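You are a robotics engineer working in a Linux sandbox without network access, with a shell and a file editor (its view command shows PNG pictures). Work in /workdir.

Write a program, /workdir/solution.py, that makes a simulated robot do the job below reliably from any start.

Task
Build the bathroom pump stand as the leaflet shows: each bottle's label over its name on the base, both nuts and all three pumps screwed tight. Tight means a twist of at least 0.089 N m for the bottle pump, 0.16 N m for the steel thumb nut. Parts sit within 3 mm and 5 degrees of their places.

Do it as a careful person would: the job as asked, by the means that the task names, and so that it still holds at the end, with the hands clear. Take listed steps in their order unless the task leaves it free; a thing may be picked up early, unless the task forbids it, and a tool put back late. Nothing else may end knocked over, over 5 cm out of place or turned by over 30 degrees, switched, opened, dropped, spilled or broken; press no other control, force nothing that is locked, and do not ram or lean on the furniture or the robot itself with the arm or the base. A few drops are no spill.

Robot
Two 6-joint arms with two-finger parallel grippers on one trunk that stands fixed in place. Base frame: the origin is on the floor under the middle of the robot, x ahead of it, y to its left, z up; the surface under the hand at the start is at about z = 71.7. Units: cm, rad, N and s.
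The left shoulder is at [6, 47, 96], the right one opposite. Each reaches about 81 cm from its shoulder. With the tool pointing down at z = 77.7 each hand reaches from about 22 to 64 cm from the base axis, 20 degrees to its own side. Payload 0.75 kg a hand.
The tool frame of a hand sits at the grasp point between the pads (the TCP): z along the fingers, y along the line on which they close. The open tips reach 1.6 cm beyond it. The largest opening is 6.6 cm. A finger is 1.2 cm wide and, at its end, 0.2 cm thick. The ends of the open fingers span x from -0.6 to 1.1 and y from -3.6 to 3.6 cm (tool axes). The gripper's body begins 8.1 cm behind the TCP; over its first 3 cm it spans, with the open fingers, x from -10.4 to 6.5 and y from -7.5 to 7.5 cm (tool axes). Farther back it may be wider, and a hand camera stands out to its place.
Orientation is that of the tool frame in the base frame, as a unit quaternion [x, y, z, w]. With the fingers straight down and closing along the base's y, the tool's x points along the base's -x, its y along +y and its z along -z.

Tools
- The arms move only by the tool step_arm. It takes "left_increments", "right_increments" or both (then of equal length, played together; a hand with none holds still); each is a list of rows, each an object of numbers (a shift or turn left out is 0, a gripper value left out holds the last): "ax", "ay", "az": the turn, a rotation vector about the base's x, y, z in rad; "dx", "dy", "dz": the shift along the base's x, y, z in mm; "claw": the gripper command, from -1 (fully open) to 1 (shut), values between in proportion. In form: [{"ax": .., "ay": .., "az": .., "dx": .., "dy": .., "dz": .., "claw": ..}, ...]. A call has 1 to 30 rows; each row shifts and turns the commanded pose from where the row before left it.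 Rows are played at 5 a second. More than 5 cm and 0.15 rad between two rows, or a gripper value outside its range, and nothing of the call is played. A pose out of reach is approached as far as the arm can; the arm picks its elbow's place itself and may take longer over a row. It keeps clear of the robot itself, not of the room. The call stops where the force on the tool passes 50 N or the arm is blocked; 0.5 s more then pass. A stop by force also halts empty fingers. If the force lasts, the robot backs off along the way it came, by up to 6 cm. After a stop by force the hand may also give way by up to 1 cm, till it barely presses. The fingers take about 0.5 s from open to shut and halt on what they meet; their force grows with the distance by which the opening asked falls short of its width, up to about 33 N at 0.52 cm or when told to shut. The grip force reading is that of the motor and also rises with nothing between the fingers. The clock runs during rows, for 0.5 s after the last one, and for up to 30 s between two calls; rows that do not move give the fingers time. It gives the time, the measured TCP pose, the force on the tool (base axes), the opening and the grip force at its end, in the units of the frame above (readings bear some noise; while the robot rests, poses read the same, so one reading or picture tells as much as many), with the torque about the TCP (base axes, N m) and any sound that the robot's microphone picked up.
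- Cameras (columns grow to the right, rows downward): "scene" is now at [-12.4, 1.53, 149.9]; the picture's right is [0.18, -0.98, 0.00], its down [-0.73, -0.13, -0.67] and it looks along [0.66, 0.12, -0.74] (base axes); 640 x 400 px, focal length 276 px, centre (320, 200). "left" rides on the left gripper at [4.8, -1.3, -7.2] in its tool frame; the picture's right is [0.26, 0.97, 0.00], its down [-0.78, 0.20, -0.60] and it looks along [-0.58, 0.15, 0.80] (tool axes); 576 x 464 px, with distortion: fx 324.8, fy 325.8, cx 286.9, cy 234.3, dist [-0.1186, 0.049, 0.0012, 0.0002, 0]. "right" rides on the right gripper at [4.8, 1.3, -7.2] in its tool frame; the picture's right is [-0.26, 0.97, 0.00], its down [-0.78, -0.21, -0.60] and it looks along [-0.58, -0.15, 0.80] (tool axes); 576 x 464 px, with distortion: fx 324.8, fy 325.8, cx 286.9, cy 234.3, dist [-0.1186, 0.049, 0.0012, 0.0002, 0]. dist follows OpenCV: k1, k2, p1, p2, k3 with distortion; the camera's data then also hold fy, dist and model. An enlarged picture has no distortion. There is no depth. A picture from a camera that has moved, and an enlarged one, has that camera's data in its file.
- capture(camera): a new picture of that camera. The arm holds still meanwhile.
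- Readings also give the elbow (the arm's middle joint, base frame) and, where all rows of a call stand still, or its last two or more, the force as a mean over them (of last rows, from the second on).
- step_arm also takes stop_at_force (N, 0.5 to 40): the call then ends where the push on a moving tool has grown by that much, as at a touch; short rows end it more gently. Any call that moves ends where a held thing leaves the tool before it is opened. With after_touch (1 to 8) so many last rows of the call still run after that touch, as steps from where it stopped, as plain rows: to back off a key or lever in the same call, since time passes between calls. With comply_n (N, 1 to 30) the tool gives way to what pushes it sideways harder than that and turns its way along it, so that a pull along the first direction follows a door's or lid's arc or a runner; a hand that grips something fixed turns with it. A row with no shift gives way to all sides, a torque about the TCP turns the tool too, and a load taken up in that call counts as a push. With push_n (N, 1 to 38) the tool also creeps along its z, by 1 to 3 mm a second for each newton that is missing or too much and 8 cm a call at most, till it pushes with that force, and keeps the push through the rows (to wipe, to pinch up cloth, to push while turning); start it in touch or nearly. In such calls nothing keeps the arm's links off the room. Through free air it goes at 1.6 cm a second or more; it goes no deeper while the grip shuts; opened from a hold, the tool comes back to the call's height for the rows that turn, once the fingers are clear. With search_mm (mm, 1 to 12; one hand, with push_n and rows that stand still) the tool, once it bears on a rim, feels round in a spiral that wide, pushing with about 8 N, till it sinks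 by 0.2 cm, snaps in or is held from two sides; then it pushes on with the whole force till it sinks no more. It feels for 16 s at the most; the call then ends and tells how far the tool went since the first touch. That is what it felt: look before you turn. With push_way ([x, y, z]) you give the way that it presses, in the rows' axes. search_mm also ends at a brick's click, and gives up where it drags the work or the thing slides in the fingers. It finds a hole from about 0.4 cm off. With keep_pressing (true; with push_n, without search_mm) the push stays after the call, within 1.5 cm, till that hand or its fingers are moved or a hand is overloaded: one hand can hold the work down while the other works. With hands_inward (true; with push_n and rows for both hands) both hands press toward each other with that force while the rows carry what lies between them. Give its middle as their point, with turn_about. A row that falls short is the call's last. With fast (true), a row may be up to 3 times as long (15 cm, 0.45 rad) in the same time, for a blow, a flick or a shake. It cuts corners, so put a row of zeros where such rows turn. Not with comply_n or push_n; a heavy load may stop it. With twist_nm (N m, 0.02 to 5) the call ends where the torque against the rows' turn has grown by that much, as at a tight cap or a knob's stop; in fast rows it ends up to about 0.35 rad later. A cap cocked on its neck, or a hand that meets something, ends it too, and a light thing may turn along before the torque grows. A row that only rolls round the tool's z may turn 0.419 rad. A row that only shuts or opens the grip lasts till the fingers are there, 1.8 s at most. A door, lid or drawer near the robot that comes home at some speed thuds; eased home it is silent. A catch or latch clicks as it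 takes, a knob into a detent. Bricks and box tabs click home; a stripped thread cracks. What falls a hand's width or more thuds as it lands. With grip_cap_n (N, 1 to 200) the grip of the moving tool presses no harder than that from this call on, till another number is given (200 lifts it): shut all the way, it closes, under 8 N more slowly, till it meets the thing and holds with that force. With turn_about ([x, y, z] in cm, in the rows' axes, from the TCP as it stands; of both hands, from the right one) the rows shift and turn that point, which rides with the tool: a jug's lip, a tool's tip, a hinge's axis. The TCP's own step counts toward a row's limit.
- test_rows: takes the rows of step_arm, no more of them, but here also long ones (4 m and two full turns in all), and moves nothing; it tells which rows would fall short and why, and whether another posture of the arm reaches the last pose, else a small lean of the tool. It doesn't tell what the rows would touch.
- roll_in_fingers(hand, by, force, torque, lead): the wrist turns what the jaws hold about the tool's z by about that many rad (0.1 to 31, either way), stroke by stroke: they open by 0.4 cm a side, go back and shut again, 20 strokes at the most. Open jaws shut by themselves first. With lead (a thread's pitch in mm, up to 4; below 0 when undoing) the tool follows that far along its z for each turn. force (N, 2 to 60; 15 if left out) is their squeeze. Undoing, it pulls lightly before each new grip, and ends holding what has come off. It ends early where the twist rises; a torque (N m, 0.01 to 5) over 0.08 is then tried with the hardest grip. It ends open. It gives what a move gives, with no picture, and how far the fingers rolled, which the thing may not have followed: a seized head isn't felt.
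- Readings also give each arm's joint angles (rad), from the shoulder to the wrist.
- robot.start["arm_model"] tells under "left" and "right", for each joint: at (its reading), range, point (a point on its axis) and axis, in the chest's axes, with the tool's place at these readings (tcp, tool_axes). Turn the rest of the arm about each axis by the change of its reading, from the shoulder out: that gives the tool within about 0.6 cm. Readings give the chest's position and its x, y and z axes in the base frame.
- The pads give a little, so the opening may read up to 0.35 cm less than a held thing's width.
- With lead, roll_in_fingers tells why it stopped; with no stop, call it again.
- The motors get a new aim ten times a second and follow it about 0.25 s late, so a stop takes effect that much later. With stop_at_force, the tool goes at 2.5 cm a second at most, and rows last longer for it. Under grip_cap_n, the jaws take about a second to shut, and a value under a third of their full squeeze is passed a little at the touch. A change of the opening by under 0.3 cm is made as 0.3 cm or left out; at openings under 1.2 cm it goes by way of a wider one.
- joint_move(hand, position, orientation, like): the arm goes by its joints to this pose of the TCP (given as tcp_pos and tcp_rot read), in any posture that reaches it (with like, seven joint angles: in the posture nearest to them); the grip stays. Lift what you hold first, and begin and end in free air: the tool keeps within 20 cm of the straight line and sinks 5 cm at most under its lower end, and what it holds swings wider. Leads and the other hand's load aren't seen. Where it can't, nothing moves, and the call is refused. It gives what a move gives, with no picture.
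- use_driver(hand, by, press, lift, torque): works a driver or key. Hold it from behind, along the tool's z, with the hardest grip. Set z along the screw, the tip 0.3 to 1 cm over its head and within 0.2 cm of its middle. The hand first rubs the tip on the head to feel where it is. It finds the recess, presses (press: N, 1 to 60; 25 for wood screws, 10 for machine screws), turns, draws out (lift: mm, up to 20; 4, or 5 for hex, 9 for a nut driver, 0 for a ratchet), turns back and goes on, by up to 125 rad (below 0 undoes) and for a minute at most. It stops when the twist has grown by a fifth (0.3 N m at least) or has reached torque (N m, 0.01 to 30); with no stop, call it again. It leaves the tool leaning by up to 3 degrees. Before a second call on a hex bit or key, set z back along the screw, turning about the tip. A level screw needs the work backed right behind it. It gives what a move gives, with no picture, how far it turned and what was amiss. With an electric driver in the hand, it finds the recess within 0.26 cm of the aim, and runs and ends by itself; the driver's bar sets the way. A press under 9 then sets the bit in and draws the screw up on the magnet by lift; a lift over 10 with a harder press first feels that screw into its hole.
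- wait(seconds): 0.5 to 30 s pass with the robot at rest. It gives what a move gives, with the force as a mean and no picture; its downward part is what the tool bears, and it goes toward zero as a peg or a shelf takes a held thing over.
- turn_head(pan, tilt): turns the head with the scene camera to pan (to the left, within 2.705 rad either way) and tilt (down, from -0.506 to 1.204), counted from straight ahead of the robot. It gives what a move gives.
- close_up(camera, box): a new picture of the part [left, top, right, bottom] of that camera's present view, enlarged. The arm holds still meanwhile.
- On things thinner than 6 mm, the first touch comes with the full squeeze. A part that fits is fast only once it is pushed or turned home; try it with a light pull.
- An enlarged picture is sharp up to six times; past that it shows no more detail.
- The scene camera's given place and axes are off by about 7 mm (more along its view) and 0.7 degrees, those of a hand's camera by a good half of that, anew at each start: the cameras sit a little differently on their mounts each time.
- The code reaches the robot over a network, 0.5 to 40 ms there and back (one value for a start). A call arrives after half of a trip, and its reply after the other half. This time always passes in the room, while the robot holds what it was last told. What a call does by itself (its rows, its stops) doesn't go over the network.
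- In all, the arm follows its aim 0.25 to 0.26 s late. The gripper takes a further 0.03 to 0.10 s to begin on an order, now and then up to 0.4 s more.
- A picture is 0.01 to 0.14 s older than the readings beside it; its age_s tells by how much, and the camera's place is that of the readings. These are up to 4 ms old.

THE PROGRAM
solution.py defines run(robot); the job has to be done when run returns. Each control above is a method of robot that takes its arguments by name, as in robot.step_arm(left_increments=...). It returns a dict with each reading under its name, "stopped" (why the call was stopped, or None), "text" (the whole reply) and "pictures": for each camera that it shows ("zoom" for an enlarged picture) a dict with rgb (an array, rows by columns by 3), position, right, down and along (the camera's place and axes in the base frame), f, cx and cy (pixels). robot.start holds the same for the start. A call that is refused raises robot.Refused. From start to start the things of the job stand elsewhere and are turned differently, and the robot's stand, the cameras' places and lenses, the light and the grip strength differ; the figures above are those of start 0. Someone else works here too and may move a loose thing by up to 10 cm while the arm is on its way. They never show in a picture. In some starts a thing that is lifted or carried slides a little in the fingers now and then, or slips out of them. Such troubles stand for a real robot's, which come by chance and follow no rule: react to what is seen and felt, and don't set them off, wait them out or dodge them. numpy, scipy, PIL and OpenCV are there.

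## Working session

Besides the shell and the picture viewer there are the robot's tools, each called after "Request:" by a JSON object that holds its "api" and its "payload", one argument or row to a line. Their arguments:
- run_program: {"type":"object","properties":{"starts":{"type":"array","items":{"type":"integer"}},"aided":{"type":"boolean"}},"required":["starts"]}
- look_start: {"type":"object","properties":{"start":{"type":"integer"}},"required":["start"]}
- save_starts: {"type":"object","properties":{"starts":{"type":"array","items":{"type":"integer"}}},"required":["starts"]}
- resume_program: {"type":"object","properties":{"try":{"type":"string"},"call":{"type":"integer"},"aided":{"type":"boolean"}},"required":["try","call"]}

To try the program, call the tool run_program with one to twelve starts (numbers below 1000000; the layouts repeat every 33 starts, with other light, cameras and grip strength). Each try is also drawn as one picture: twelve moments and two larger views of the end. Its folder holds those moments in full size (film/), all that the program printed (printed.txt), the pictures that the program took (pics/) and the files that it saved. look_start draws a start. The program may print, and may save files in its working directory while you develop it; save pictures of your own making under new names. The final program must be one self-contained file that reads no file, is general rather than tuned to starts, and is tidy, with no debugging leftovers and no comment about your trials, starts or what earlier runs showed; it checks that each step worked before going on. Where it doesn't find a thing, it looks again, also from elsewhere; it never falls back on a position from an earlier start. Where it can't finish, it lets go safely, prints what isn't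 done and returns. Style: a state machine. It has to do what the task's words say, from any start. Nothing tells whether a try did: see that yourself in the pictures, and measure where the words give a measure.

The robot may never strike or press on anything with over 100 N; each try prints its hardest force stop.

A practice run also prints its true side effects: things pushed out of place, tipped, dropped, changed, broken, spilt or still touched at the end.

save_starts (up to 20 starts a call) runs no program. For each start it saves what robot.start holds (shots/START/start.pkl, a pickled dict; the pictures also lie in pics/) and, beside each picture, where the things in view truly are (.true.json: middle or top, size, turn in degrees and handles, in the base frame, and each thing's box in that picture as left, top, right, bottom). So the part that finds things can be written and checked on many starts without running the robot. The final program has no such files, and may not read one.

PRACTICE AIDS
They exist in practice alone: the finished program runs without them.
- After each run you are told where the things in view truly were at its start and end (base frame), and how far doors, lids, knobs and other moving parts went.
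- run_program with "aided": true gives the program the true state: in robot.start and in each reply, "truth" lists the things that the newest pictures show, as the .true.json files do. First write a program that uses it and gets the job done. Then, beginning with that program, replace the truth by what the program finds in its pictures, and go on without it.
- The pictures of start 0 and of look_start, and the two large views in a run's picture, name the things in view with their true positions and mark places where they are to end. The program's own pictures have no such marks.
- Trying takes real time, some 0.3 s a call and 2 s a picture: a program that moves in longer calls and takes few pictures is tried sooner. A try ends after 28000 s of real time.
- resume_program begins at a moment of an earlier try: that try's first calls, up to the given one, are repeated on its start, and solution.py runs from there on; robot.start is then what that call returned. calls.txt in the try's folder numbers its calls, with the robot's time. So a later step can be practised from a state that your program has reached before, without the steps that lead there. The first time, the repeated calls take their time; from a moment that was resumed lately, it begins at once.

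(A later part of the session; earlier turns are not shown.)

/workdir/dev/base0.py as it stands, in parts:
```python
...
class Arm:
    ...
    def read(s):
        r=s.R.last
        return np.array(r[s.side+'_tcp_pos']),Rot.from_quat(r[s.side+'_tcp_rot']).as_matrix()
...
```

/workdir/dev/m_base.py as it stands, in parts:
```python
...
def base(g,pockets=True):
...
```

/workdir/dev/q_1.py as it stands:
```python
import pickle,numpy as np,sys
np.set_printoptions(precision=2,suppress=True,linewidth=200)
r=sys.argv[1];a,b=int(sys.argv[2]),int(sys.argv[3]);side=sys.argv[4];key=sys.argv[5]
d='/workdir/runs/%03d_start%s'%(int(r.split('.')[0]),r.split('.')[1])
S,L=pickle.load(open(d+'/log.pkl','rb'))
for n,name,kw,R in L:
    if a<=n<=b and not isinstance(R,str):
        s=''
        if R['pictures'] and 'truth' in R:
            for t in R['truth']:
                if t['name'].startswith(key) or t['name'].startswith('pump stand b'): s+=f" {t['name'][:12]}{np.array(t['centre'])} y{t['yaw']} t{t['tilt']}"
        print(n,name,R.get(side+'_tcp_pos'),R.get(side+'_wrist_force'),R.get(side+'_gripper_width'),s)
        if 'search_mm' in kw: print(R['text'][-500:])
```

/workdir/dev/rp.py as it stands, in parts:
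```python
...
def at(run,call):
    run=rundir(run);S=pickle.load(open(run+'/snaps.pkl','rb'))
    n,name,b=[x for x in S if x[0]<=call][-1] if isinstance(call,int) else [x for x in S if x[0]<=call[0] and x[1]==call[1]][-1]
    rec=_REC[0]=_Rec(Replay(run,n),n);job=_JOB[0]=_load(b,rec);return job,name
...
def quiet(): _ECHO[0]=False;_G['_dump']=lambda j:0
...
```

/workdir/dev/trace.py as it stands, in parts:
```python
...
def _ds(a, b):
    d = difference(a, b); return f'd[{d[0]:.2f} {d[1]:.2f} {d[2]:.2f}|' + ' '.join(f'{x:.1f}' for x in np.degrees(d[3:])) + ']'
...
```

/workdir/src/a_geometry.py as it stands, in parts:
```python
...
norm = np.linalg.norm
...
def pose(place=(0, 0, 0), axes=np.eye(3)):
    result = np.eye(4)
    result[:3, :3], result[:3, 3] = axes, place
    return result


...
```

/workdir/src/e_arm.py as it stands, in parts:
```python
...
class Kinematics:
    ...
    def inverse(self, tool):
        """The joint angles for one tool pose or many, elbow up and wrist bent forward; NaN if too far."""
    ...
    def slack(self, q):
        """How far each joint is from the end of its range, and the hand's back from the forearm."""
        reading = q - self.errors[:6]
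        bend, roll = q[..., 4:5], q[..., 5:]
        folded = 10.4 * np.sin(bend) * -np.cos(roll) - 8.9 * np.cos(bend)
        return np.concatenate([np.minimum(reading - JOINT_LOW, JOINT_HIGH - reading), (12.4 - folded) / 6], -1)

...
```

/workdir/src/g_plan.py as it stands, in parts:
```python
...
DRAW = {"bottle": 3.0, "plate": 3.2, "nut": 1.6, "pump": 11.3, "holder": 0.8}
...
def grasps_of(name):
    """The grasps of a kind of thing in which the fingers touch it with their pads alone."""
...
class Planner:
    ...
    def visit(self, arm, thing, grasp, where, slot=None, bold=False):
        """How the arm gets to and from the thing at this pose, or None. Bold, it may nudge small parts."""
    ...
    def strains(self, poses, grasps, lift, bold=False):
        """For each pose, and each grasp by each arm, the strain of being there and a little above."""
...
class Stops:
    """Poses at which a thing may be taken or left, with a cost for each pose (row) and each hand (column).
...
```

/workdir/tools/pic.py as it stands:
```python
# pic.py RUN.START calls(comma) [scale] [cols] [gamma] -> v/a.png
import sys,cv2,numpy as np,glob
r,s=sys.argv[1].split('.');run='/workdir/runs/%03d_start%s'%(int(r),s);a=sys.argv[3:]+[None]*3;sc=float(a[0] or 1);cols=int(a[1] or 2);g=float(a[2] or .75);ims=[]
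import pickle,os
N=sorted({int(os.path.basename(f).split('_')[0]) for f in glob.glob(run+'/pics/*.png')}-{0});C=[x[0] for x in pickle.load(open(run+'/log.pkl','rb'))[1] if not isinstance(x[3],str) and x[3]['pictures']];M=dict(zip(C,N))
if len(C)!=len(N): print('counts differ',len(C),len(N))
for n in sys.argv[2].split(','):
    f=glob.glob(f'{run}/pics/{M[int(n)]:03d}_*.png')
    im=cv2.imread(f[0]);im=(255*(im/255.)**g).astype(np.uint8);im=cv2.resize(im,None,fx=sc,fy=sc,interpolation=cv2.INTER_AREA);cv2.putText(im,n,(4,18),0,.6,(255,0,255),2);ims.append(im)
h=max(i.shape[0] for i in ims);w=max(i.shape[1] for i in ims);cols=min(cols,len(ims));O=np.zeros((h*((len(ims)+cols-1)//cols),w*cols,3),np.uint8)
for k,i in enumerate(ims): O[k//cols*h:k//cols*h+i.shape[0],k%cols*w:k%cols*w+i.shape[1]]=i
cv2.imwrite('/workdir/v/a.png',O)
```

```bash
cd /workdir && cat > /tmp/a.py <<'E'
exec(open('/workdir/dev/rp.py').read())
job,name=at('65.399',(1064,'CHOOSE'));quiet()
P,W=job.planner,job.world;t=W.pumps[2]
G=grasps_of('pump');hands=list(itertools.product(P.arms,G))
slots,extra=W.slots(t)
goal=Stops(P,t,G,False,[W.base.pose@s for s in slots],extra,DRAW['pump']+1,slots)
spots,ex=W.spots(t,t.pose,False)
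k=np.argmin([norm((s-t.pose)*(8,8,8,1)) for s in spots]);print(_ds(spots[k],t.pose))
for nm,where in(('true',t.pose),('spot',spots[k])):
  for bold in(False,True):
    c=P.strains([where],G,.8,bold)[0];ok=np.flatnonzero(np.isfinite(c)&np.isfinite(goal.costs).any(0))
    print(nm,bold,[(hands[j][0].side,hands[j][0].slack(hands[j][0].inverse(where@hands[j][1].tool)).round(3).tolist(),bool(P.visit(hands[j][0],t,hands[j][1],where,None,bold))) for j in ok[:4]],len(ok))
E
python3 /tmp/a.py; python3 dev/q_1.py 65.403 296 312 right 'steel' | cut -c1-200; python3 tools/pic.py 65.403 281,306 0.9 2
```

```text
d[0.04 -0.00 0.11|3.3 6.2 -0.1]
true False [('left', [0.752, 0.048, 0.397, 2.778, 0.502, 0.789, 2.511], False), ('left', [0.742, 0.033, 0.358, 2.771, 0.524, 1.983, 3.794], False), ('right', [1.065, 0.22, 0.767, 2.754, 0.565, 0.042, 0.416], True), ('right', [1.091, 0.408, 1.079, 2.694, 0.942, 0.085, 1.108], True)] 15
true True [('left', [0.752, 0.048, 0.397, 2.778, 0.502, 0.789, 2.511], True), ('left', [0.742, 0.033, 0.358, 2.771, 0.524, 1.983, 3.794], True), ('right', [1.065, 0.22, 0.767, 2.754, 0.565, 0.042, 0.416], True), ('right', [1.091, 0.408, 1.079, 2.694, 0.942, 0.085, 1.108], True)] 15
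spot False [('left', [0.854, 0.037, 0.417, 2.327, 0.505, 1.202, 2.963], True), ('left', [0.845, 0.033, 0.395, 2.34, 0.516, 1.579, 3.349], True), ('right', [1.105, 0.193, 0.723, 2.674, 0.514, 0.134, 0.385], True), ('right', [1.139, 0.381, 1.039, 2.593, 0.882, 0.195, 1.048], True)] 15
spot True [('left', [0.854, 0.037, 0.417, 2.327, 0.505, 1.202, 2.963], True), ('left', [0.92, 0.027, 0.498, 1.854, 0.492, 1.115, 2.828], False), ('left', [0.845, 0.033, 0.395, 2.34, 0.516, 1.579, 3.349], True), ('right', [1.105, 0.193, 0.723, 2.674, 0.514, 0.134, 0.385], True)] 16
296 step_arm [42.04, -2.83, 87.0] [1.8, 1.6, -4.9] 3.78 
297 step_arm [41.99, -2.73, 87.15] [9.7, 11.8, 0.4] 2.37 
298 step_arm [41.96, -2.7, 87.28] [-4.7, -6.3, 0.4] 2.37 
299 step_arm [42.03, -2.45, 87.32] [-1.7, -2.2, 0.6] 2.37 
300 step_arm [42.31, -2.32, 87.5] [-8.9, -12.9, -1.9] 2.37 
301 step_arm [42.62, -2.34, 87.86] [-4.7, -7.2, 1.0] 2.37 
302 step_arm [42.41, -2.42, 87.78] [-0.1, 0.6, 1.8] 2.37 
303 step_arm [42.47, -2.62, 87.77] [8.8, 9.6, 3.9] 2.37 
304 step_arm [42.45, -2.54, 87.9] [-7.7, -10.6, -3.6] 2.37 
305 step_arm [42.45, -2.57, 88.01] [-7.1, -9.6, -3.2] 3.78 
306 close_up None None None  pump stand b[38.7  8.7 78.8] y106.0 t0 steel thumb [48.5  2.2 73.4] y-56.0 t173 steel thumb [ 32.  -15.8  72.6] y-101.0 t0
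307 step_arm [42.37, -2.33, 87.48] [13.0, 17.9, -0.9] 3.78 
308 step_arm [41.96, -2.74, 87.37] [-2.9, -4.5, 0.9] 3.78 
309 step_arm [41.91, -2.77, 86.89] [-13.9, -16.7, -1.9] 3.78 
310 step_arm [41.93, -2.79, 86.89] [-0.9, -0.5, 1.7] 0.51 
311 step_arm [41.96, -2.79, 86.89] [-9.8, -11.7, -0.6] 1.73 
312 step_arm [42.08, -2.79, 90.53] [-6.6, -7.8, -4.2] 1.73 
```

```bash
cd /workdir && ls && wc -l src/* && ls runs | tail -15
```

```text
bak
dev
pics
runs
shots
solution.py
src
start0
tools
v
   276 src/a_geometry.py
   174 src/b_parts.py
   180 src/c_view.py
   122 src/d_search.py
   367 src/e_arm.py
   265 src/f_world.py
   457 src/g_plan.py
   664 src/h_eyes.py
   591 src/i_job.py
  3096 total
062_start413
063_start417
064_start427
065_start396
065_start397
065_start398
065_start399
065_start400
065_start401
065_start402
065_start403
065_start404
065_start405
065_start406
065_start407
```

```bash
cd /workdir && cat src/g_plan.py
```

```text
# ---------------------------------------------------------------------------------------------
# Planning grasps and ways
# ---------------------------------------------------------------------------------------------

FREE, TIGHT = 2.0, 0.15
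PARK = np.array([-0.9, -0.6, 2.05, 0.0, 1.7, 0.0])
TIP_CORNERS = np.c_[box_corners((-0.15, -0.65, 1.0), (0.87, 0.65, 1.6)), np.ones(8)]
PALM_CORNERS = np.c_[PALM.corners, np.ones(32)]
# The play that the joints need for aiming a part at the stand.
STAND_PLAY = np.array([0.05, 0.07, 0.15, 0.05, 0.05, 0.08, 0.03])
# How far a thing is lifted straight up to come free of the stand.
DRAW = {"bottle": 3.0, "plate": 3.2, "nut": 1.6, "pump": 11.3, "holder": 0.8}

# A grasp: the tool's pose in the thing's frame, the width between the pads, and if it suits the stand.
Grasp = collections.namedtuple("Grasp", "tool width cost mounts", defaults=(0.0, True))
Load = collections.namedtuple("Load", "thing grasp body origin")
# A visit takes or leaves a thing at a pose. Its two ways are shifts that lead out to free air.
Visit = collections.namedtuple("Visit", "arm grasp where slot opening empty_way loaded_way cost")


def pinches(point, width, depth, closings, leans, cost=0.0, pad=PAD_X, cant=0.0):
    """Grasps round a point, closing across the thing's z and leaning about the line of closing."""
    return [Grasp(pose(point) @ turn_z(2 * PI * k / closings) @ turn_x(cant) @ turn_y(PI + lean)
                  @ shift(-pad, 0, -depth), width, cost + 0.8 * abs(lean) + 12 * abs(cant))
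            for k in range(closings) for lean in sorted({s * rad(a) for a in leans for s in (-1, 1)})]


@functools.lru_cache(None)
def grasps_of(name):
    """The grasps of a kind of thing in which the fingers touch it with their pads alone."""
    if name == "bottle":
        found = (pinches((0, 0, 10.2), 2 * BOTTLE_HALF, 0.7, 4, (0, 20, 45, 65, 90))
                 + pinches((0, 0, 12.6), 2 * NECK_RADIUS, 1.0, 24, (0, 20, 40, 55), 0.6))
        found += [grasp._replace(mounts=False) for z, cost in ((6, 1), (2.5, 2))
                  for grasp in pinches((0, 0, z), 2 * BOTTLE_HALF, 0.7, 4, (45, 65, 90, 115, 135), cost)]
    elif name == "plate":
        found = [grasp for x in (0, -3.1, 3.1, -6, 6, -9, 9, -11.5, 11.5) for cant in (0, -0.13, 0.13, -0.26, 0.26)
                 for grasp in pinches((x, 0, 0.25), 4.8, 1.1 - 1.4 * abs(cant), 2, (0, 15, 30, 42),
                                      0.4 * abs(x) + max(abs(x) - 6, 0), cant=cant)]
        found += [grasp for x in (0, -3.1, 3.1) for grasp in pinches((x, 0, 0.4), 4.8, 1.37, 2, (0,), 4 + abs(x))]
        found += [grasp._replace(mounts=False) for x in (-10, 10)
                  for grasp in pinches((x, 0, 0.25), 5.55, 1.05, 4, (0, 15, 25), 8) if abs(grasp.tool[0, 1]) > 0.5]
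    elif name == "holder":
        found = [grasp for x in (0, -2, 2, -4, 4) for cant in (0, -0.15, 0.15)
                 for grasp in pinches((x, 0, 10.3), 5.0, 0.7 - 2.5 * abs(cant), 2, (0, 15, 30, 45),
                                      0.6 * abs(x), cant=cant)]
        found += [grasp for x in (-10.65, 10.65) for grasp in pinches((x, 0, 5), 5.0, 0.7, 2, (60, 90, 120), 2)
                  if grasp.tool[0, 2] * x < 0]
    elif name == "base":
        found = [grasp for x in (0, -1, 1, -2, 2)
                 for grasp in pinches((x, 0, 1.7), 5.4, 0.9, 2, (0, 5, 10, 20), 0.3 * abs(x))]
        found += [grasp for x in (-POST_X, POST_X) for grasp in pinches((x, 0, 10.8), 1.18, 1.0, 24, (0, 20, 35))]
    elif name == "nut":
        found = (pinches((0, 0, 0.9), 2 * NUT_RADIUS, 1.0, 24, (0,), pad=0)
                 + pinches((0, 0, 0.95), 2 * NUT_RADIUS, 1.1, 24, (20, 40, 55), 0.3)
                 + pinches((0, 0, 0.95), 2 * NUT_RADIUS, 1.25, 24, (47,), 4))
        found += [grasp._replace(mounts=False) for grasp in pinches((0, 0, 0.6), 2 * NUT_RADIUS, 1.2, 12, (140, 180))]
    else:
        found = pinches((0, 0, 0.8), 2 * COLLAR_RADIUS, 1.0, 24, (105, 120, 140), -1)
        for z, width, cost in ((-1.25, 1.12, 1), (-4.5, 0.44, 3), (-8, 0.44, 4)):
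            found += pinches((0, 0, z), width, 1.0, 24, (40, 65, 90, 115, 140), cost)
        found += [Grasp(turn @ shift(1.15, 0, 0.8) @ turn_y(-PI / 2) @ turn_z(s * PI / 2) @ shift(-PAD_X, 0, -1.2),
                        COLLAR_TOP, 3.5) for turn in turned(EYE, 2 * PI, PI / 12) for s in (-1, 1)]
        found = [grasp._replace(mounts=False) for grasp in found]
        found += pinches((0, 0, 0.8), 2 * COLLAR_RADIUS, 1.0, 24, (30, 45, 60, 75, 90), -0.4)
    body = KINDS[name].shape.solid
    return [g for g in found if fingers_solid(round(g.width + 0.5, 1)).at(g.tool).gap(body, 0.3) > 0.12]


class Planner:
    def __init__(self, arms, world):
        self.arms, self.world, self.mishaps = arms, world, []

    def room(self, arm, q, opening, obstacles, limit=FREE, load=None, floor=None):
        """The least room round the hand, the forearm and the load, up to a limit."""
        parts = list(zip(arm.parts(q, opening), (0, 0.6, 0.8)))
        if load:
            parts.append((load.body.at(arm.forward(q) @ inv(load.grasp.tool)), 0))
        for part, margin in parts:
            height = part.low[2] - margin - (self.world.table if floor is None else floor)
            limit = min(limit, height if height < TIGHT else max(1, height - 1))
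            for obstacle in obstacles:
                limit = min(limit, part.gap(obstacle, max(limit, 0) + margin + 0.01) - margin)
        return limit

    def _walk(self, arm, tool, offsets, opening, obstacles, floor, least, carried):
        """Yields for one shift of the hand after another its room, and if all is free there, till it is barred."""
        joints = arm.inverse(np.array([pose(offset) @ tool for offset in offsets]))
        for offset, q, usable in zip(offsets, joints, arm.passable(joints) & (arm.slack(joints).min(1) > least - 0.12)):
            room = free = self.room(arm, q, opening, obstacles, floor=floor) if usable else -np.inf
            if room < least:
                return
            if carried:
                solid = carried[0].at(pose(offset))
                gaps = np.array([solid.gap(obstacle, FREE) for obstacle in obstacles])
                if (gaps < carried[1]).any():
                    return
                free = min(room, gaps.min(), solid.low[2] - floor - 1)
            yield room, free >= FREE

    def way_out(self, arm, tool, opening, obstacles, floor, least=TIGHT, lift=0.0, carried=None):
        """The shifts that lead the hand up by lift and on to free air, with their cost; or None.

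        carried is the solid in the hand, with the gap that it has to keep from each obstacle.
        """
        setting = opening, obstacles, floor, least
        rise = spaced((0, 0, 0), UP * lift, 0.4 if lift < 1 else 1.2)
        rooms = [room for room, _ in self._walk(arm, tool, rise, *setting, carried if lift < 1 else None)]
        if len(rooms) < len(rise):
            return None
        back, home = -tool[:3, 2], unit((arm.shoulder - tool[:3, 3]) * (1, 1, 0))
        directions = [(0, UP), (0.3, back)] if carried else [(0, back), (0.3, UP)]
        directions.append((0.5, unit(UP + 0.5 * home)))
        if carried or least < 0:
            level = [turn_z(angle)[:3, :3] @ home for angle in rad([0, 30, -30, 60, -60, 90, -90, 135, -135, 180])]
            directions += [(0.8, way) for way in level] + [(1.0, unit(way + 0.7 * UP)) for way in level]
        best = None
        for extra, direction in directions:
            offsets = rise[-1] + np.outer((0.5, 1, 1.6, 2.3, *np.arange(3, 24, 1.3)), direction)
            tightest = min(rooms)
            for offset, (room, free) in zip(offsets, self._walk(arm, tool, offsets, *setting, carried)):
                tightest = min(tightest, room)
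                cost = extra + 3 * max(0, 1 - tightest) ** 2 + 0.02 * norm(offset)
                if best and cost > best[1] - 0.1:
                    break
                if free:
                    best = ([rise[-1], offset] if lift else [offset]), cost
                    break
        return best

    def visit(self, arm, thing, grasp, where, slot=None, bold=False):
        """How the arm gets to and from the thing at this pose, or None. Bold, it may nudge small parts."""
        tool, solid = where @ grasp.tool, self.world.body(thing).at(where)
        small = [t for t in self.world.nuts + self.world.pumps if bold and t.slot is None]
        others, floor = self.world.solids(thing, *small), min(self.world.table, solid.low[2])
        q, least = arm.inverse(tool), 0 if bold else TIGHT
        openings = [min(FULL_OPENING, grasp.width + play) for play in (2.2, 1.4, 0.8)]
        rooms = [self.room(arm, q, opening, others + [solid], floor=floor) for opening in openings]
        opening = openings[int(np.argmax(rooms))]
        empty = max(rooms) >= least and self.way_out(arm, tool, opening, others + [solid], floor, least)
        if not empty:
            return None
        if thing is self.world.base:
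            return Visit(arm, grasp, where, slot, opening, empty[0], [], empty[1])
        if self.world.on_stand(where):
            lifts, gaps = [DRAW[thing.kind.name]], 0.6
        else:
            lifts, gaps = [0.8, 0], np.array([solid.gap(other, 0.5) for other in others]) - (0.3 if bold else 0.06)
        for extra, lift in enumerate(lifts):
            loaded = self.way_out(arm, tool, grasp.width, others, floor, least, lift, (solid, gaps))
            if loaded:
                return Visit(arm, grasp, where, slot, opening, empty[0], loaded[0], empty[1] + loaded[1] + extra)
        return None

    def strains(self, poses, grasps, lift, bold=False):
        """For each pose, and each grasp by each arm, the strain of being there and a little above."""
        tools, widths, costs, mounts = (np.array(column) for column in zip(*grasps))
        result = np.full((len(poses), len(self.arms), len(grasps)), np.inf)
        for row, where in zip(result, poses):
            placed = where @ tools
            tips = (placed[:, 2] @ TIP_CORNERS.T).min(1) - np.abs(placed[:, 2, 1]) * widths / 2
            fits = np.minimum(tips, (placed[:, 2] @ PALM_CORNERS.T).min(1) - 0.6) > self.world.table - 0.1
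            play = STAND_PLAY if self.world.on_stand(where) else -0.015 if bold else 0.03
            if self.world.on_stand(where):
                fits &= mounts
            both = np.array([placed[fits], shift(z=lift) @ placed[fits]])
            for cells, arm in zip(row, self.arms):
                cells[fits] = arm.strain(arm.inverse(both), play).max(0) + costs[fits] + self._distrust(arm, both[0])
        return result.reshape(len(poses), -1)

    def _distrust(self, arm, tools):
        """A cost for tool poses like those in which this arm has had more than one mishap."""
        apart = [norm((tools - visit.where @ visit.grasp.tool) * (1, 1, 1, 0.1), axis=(1, 2))
                 for visit in self.mishaps if visit.arm is arm]
        return 1.5 * np.maximum(np.exp(-np.square(apart)).sum(0) - 1, 0)

    def can_take(self, thing):
        grasps = grasps_of(thing.kind.name)
        strains = self.strains([thing.pose], grasps, 0.8)[0]
        hands = list(itertools.product(self.arms, grasps))
        easiest = [hands[k] for k in strains.argsort() if strains[k] < 20]
        return any(self.visit(arm, thing, grasp, thing.pose) for arm, grasp in easiest)

    def blockers(self, thing):
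        """The loose things that have to go before this one can be taken, the nearest first."""
        movable = self.world.loose + [self.world.holder]
        gaps = {t: thing.solid.gap(t.solid, 18) for t in movable if t.solid and t is not thing}
        result = sorted((t for t in gaps if gaps[t] < 18), key=lambda t: (t is not self.world.holder, -gaps[t]))
        for spared in [None] + result:
            with self.world.supposing(gone=[t for t in result if t is not spared]):
                free = self.can_take(thing)
            if free:
                result = [t for t in result if t is not spared]
            elif spared is None:
                return []
        return sorted(result, key=gaps.get)

    def route(self, thing, bearer=None, aside=None, bold=False):
        """The first two visits of the easiest way to bring a thing to its slot, or None.

        It may be put down and taken anew twice on its way. bearer is the arm that already holds
        it. With aside it first has to go to a place on the table that this function accepts.
        """
        grasps = grasps_of(thing.kind.name) + ([bearer.load.grasp] if bearer else [])
        stops = functools.partial(Stops, self, thing, grasps, bold)
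        slots, extra = self.world.slots(thing)
        origin = stops([thing.pose], [0], 0.8)
        goal = stops([self.world.base.pose @ slot for slot in slots], extra, DRAW[thing.kind.name] + 1, slots)
        if bearer:
            origin.begin_in(bearer)
        visits = None if aside else cheapest_visits([origin, goal])
        if visits or not (bearer or bold or self.can_take(thing)):
            return visits
        spots, extra = self.world.spots(thing, bearer.load.origin if bearer else thing.pose,
                                        bold and thing is self.world.holder)
        if not spots:
            return None
        table = stops(spots, extra, 3.0)
        if not aside:
            return cheapest_visits([origin, table, goal]) or cheapest_visits([origin, table, table, goal])
        for _ in range(40):
            visits = cheapest_visits([origin, table, goal]) or cheapest_visits([origin, table])
            if not visits or aside(visits[1].where):
                return visits
            table.shun(visits[1].where)
        return None

    def awkwardness(self, where):
        """How badly a stand at this pose suits the arms: up to 0 all is well, from 1 on it should be moved.

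        The plate needs room beside the robot's deck, and each thread an arm that reaches it from above.
        A stand that points at an arm and ends just out of its reach leaves no table for handing parts over.
        """
        wrists = put(where, [(x, 0, 16 + HAND_LENGTH) for x in (-POST_X, *self.world.pockets, POST_X)])
        reaches = np.array([norm(wrists - arm.shoulder, axis=1) for arm in self.arms])
        near = self.world.deck.high[0] + 2.3 - put(where, PLATE.solid.corners)[:, 0].min()
        far = (reaches.min(0).max() - 57.5) / 2.2
        in_the_way = max(min(3.2 - abs(reach.max() - 75.3), np.ptp(reach) - 20) for reach in reaches)
        return max(near, far, in_the_way)

    def slide(self):
        """The two visits that shift the empty base over free table to where it suits the arms better, or None.

        Held by its middle pocket it can go any way; held by a post it can only be drawn lengthwise.
        """
        base, others, steps = self.world.base, self.world.solids(self.world.base), range(-8, 9)
        gaps, present = [base.solid.gap(other, 2.5) - 0.1 for other in others], self.awkwardness(base.pose)

        def berth(move):
            return base.pose @ shift(*move[:2]) @ turn_z(move[2] / POST_X)

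        def is_free(move):
            solids = [BASE.solid.at(berth(share * move)) for share in (1, 0.75, 0.5, 0.25)]
            return all(solid.gap(other, 2.5) > gap for solid in solids for other, gap in zip(others, gaps))

        for by_post in (False, True):
            moves = np.array(list(itertools.product(steps, *([[0], [0]] if by_post else [steps, range(-6, 7, 2)]))))
            costs = norm(moves, axis=1) + [10 * (max(-0.5, self.awkwardness(berth(move))) - present) for move in moves]
            best = list(itertools.islice((k for k in costs.argsort() if costs[k] < -2 and is_free(moves[k])), 40))
            if best:
                grasps = [grasp for grasp in grasps_of("base") if (grasp.width < 2) == by_post]
                stops = functools.partial(Stops, self, base, grasps, False, lift=3.0)
                visits = cheapest_visits([stops([base.pose], [0]), stops(list(map(berth, moves[best])), costs[best])])
                if visits:
                    return visits
        return None

    def escape(self, arm):
        """The shifts that lead from where the hand is to free air without getting tighter, or None."""
        tool, load = arm.tool, arm.load
        others = self.world.solids(load and load.thing)
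        least = min(-0.1, self.room(arm, arm.q, arm.opening, others) - 0.2)
        lift, carried = 0, None
        if load:
            where = tool @ inv(load.grasp.tool)
            solid = load.body.at(where)
            carried = solid, np.array([solid.gap(other, 0.5) for other in others]) - 0.2
            if self.world.on_stand(where):
                seat = self.world.base.pose @ self.world.slots(load.thing)[0][0]
                lift = max(1, seat[2, 3] + DRAW[load.thing.kind.name] - where[2, 3])
        found = self.way_out(arm, tool, arm.opening, others, self.world.table, least, lift, carried)
        return found and found[0]

    def travel(self, arm, goal, margin=4.0):
        """Joint angles, from the arm's own to the goal, between which it can glide, or None."""
        obstacles, opening = self.world.solids(arm.load and arm.load.thing), arm.opening
        ends = [arm.q, goal]
        places = [arm.forward(q)[:3, 3] for q in ends]
        rooms = [self.room(arm, q, opening, obstacles, margin, arm.load) - 0.4 for q in ends]

        def roomy(q):
            place = arm.forward(q)[:3, 3]
            need = min(margin, *(room + 0.12 * norm(place - end) for room, end in zip(rooms, places)))
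            return self.room(arm, q, opening, obstacles, need, arm.load) >= need

        vias = [arm.solve(shift(z=z) @ arm.forward(q)) for q in ends for z in (4, 10)]
        for q, share in itertools.product(ends + [np.mean(ends, 0)], (0.2, 0.5, 1)):
            vias.append(q + share * (np.array([0, -0.45, 1.7, 0, 0, 0]) - q) * (0, 1, 1, 0, 0, 0))
        vias += [np.r_[q[0], -0.45, 1.7, 0, 1.5, q[5] / 2] for q in ends]
        scatter = np.random.default_rng(0).normal(scale=np.outer(np.linspace(0.05, 0.3, 90), (1, 1, 1, 2, 2, 2)))
        nodes, least = list(ends), np.minimum(arm.slack(arm.q), 0) - 0.05

        @functools.lru_cache(None)
        def open_between(a, b):
            path = arm.sweep(nodes[a], nodes[b], 2.0, 0.12)[:-1]
            return all((arm.slack(q) > least).all() and roomy(q) for k in (0, 2, 1, 3) for q in path[k::4])

        for batch in (vias, np.vstack([q + scatter for q in ends])):
            nodes += [q for q in batch if q is not None and (arm.slack(q) > 0).all() and roomy(q)]
            scaled = np.array(nodes) * (1.5, 1.5, 1, 0.6, 0.6, 0.5)
            path = shortest_open_path(0.3 + norm(scaled[:, None] - scaled, axis=2), open_between)
            if path:
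                return [nodes[k] for k in path]
        return None

    def stroke(self, thing, thread, turns, rise):
        """The best grip from above for one of these clockwise turns of a mounted thing, or None.

        Gives a visit, and the least and the most turn that the hand can make from it.
        """
        angles, options, opening = np.arange(-59, 60) * 0.1, [], thread.width + 1.4
        swings = np.array([nudged(thing.pose, np.r_[0, 0, 0, -angle * UP]) for angle in angles])
        for arm, closing, lean in itertools.product(self.arms, thread.closings, rad([0, -7, 7, -14, 14, -22, 22])):
            tool = shift(z=thread.height - 1) @ turn_z(closing) @ turn_y(PI + lean) @ shift(-PAD_X, 0, -1)
            joints = arm.inverse(swings @ tool)
            strain = np.maximum(arm.strain(joints), arm.strain(arm.inverse(shift(z=rise) @ swings @ tool)))
            if np.isfinite(strain[59]):
                barred = ~np.isfinite(strain) | ~(np.abs(joints - joints[59])[:, 5] < np.abs(angles) + 0.5)
                span = [way * 0.1 * (np.argmax(np.r_[barred[59::way], True]) - 1) for way in (-1, 1)]
                for turn, angle in zip(turns, np.clip(turns, *span)):
                    cost = (25 * abs(lean) + abs(turn - angle) + 0.1 * abs(turn) + strain[59 + int(5 * angle)]
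                            + 0.5 * norm(arm.q[:3] - joints[59, :3]))
                    if abs(angle) >= min(0.45, abs(turn)):
                        options.append((cost, arm, Grasp(tool, thread.width), angle, span))
        for _, arm, grasp, angle, span in sorted(options, key=lambda option: option[0])[:12]:
            ways = [self.way_out(arm, swings[k] @ grasp.tool, opening, obstacles, self.world.table)
                    for k, obstacles in ((59, self.world.solids()), (59 + int(10 * angle), self.world.solids(thing)))]
            if all(ways):
                return Visit(arm, grasp, thing.pose, thing.slot, opening, ways[0][0], [rise * UP], 0), span
        return None

    def viewpoint(self, arm, points, distance, others, wish, margin=3.0):
        """Joint angles from which the hand's camera sees these points well, or None.

        wish gives a cost for each direction toward the camera and each posture.
        """
        middle = points.mean(0)
        sights = np.array([pose(middle) @ turn_z(azimuth) @ turn_y(PI + tilt) @ shift(z=-distance * farther)
                           for farther in (1, 1.3, 1.7) for tilt in rad([14, 30, 46, 60, 70])
                           for azimuth in np.arange(12) * PI / 6 + 6 * tilt])
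        eyes = sights[:, :3, 3]
        rolls = np.array([roll @ turn_x(-0.31) @ inv(arm.camera_mount) for roll in turned(EYE, 2 * PI, PI / 8)])
        joints = arm.inverse(sights[:, None] @ rolls)
        moves = np.abs(joints - arm.q) @ (0.3, 0.3, 0.3, 0.15, 0.15, 0.12)
        costs = (0.5 * arm.strain(joints) + np.nan_to_num(moves + wish(unit(eyes - middle)[:, None], joints))
                 + 2.5 * (norm(eyes - middle, axis=1, keepdims=True) / distance - 1))
        obstacles, tested = self.world.solids(), set()
        for _ in range(600):
            row, column = np.unravel_index(costs.argmin(), costs.shape)
            if costs[row, column] > 30:
                break
            if row not in tested:
                tested.add(row)
                hidden = np.any([solid.hides(points, eyes[row]) for solid in others], 0).mean()
                costs[row] += 6 * hidden if hidden < 0.85 else np.inf
            elif self.room(arm, joints[row, column], arm.opening, obstacles, margin) < margin:
                costs[row, column] = np.inf
            else:
                return joints[row, column]
        return None


class Stops:
    """Poses at which a thing may be taken or left, with a cost for each pose (row) and each hand (column).

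    A hand is an arm with a grasp. The costs begin as guesses and are put right as visits are tried.
    """

    def __init__(self, planner, thing, grasps, bold, poses, extra, lift, slots=None):
        self.planner, self.thing, self.bold, self.poses, self.slots = planner, thing, bold, np.array(poses), slots
        self.hands, self.visits = list(itertools.product(planner.arms, grasps)), {}
        self.sides = np.array([arm.sign for arm, _ in self.hands])
        self.costs = planner.strains(poses, grasps, lift, bold) + np.c_[extra]

    def begin_in(self, bearer):
        self.costs[0] = [0 if arm is bearer and grasp is bearer.load.grasp else np.inf for arm, grasp in self.hands]
        self.visits[0, self.costs.argmin()] = None

    def try_visit(self, row, column):
        """Plans one visit. If it is hard, that arm's other visits to the same spot of table get dearer."""
        arm, grasp = self.hands[column]
        visit = self.planner.visit(arm, self.thing, grasp, self.poses[row], self.slots and self.slots[row], self.bold)
        self.visits[row, column] = visit
        self.costs[row, column] += 0.7 * visit.cost - 0.5 if visit else np.inf
        near = norm(self.poses[:, :2, 3] - self.poses[row, :2, 3], axis=1) < 3
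        if not (self.slots or near.all()):
            self.costs[np.ix_(near, self.sides == arm.sign)] += 0.04 * min(visit.cost, 2) if visit else 0.08

    def shun(self, where):
        """Bars this pose, and makes those like it dearer."""
        apart = norm((self.poses - where) * (8, 8, 8, 1), axis=(1, 2))
        self.costs += np.c_[np.where(apart > 0, 1.5 * np.exp(-apart / 10), np.inf)]


def cheapest_visits(stages):
    """The first two visits of the cheapest chain that leads through one of each of these stops, or None."""
    links = [np.flatnonzero(np.isfinite(before.costs).any(0) & np.isfinite(after.costs).any(0))
             for before, after in zip(stages, stages[1:])]
    patience = 5000 if stages[0].bold else 1500
    for _ in range(patience if all(map(len, links)) else 0):
        chain = cheapest_chain(stages, links)
        untried = [(stops, row, column) for stops, row, column in chain if (row, column) not in stops.visits]
        if not untried:
            return [stops.visits[row, column] for stops, row, column in chain[:2]] or None
        stops, row, column = min(untried, key=lambda entry: len(entry[0].poses))
        stops.try_visit(row, column)
    return None


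def cheapest_chain(stages, links):
    """Picks a row at each of the stops, and from the columns of each link one that leads to the next.

    Gives (stops, row, column) for both ends of each link, or nothing if every chain is barred.
    """
    totals, choices = np.zeros(len(stages[0].poses)), []
    for before, after, columns in zip(stages, stages[1:], links):
        leaving = totals[:, None] + before.costs[:, columns]
        arriving = leaving.min(0) + after.costs[:, columns]
        totals = arriving.min(1)
        choices.append((before, after, columns, leaving, arriving))
    row, chain = totals.argmin(), []
    if not np.isfinite(totals[row]):
        return []
    for before, after, columns, leaving, arriving in reversed(choices):
        k = arriving[row].argmin()
        source = leaving[:, k].argmin()
        chain = [(before, source, columns[k]), (after, row, columns[k])] + chain
        row = source
    return chain


def shortest_open_path(lengths, is_open):
    """The shortest chain of open links from node 0 to node 1, or None."""
    for _ in range(900):
        totals, before = dijkstra(lengths, indices=0, return_predecessors=True)
        if np.isinf(totals[1]):
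            break
        path = [1]
        while path[0]:
            path.insert(0, before[path[0]])
        shut = next((link for link in sorted(zip(path, path[1:]), key=min) if not is_open(*link)), None)
        if not shut:
            return path
        lengths[shut] = np.inf
    return None
```

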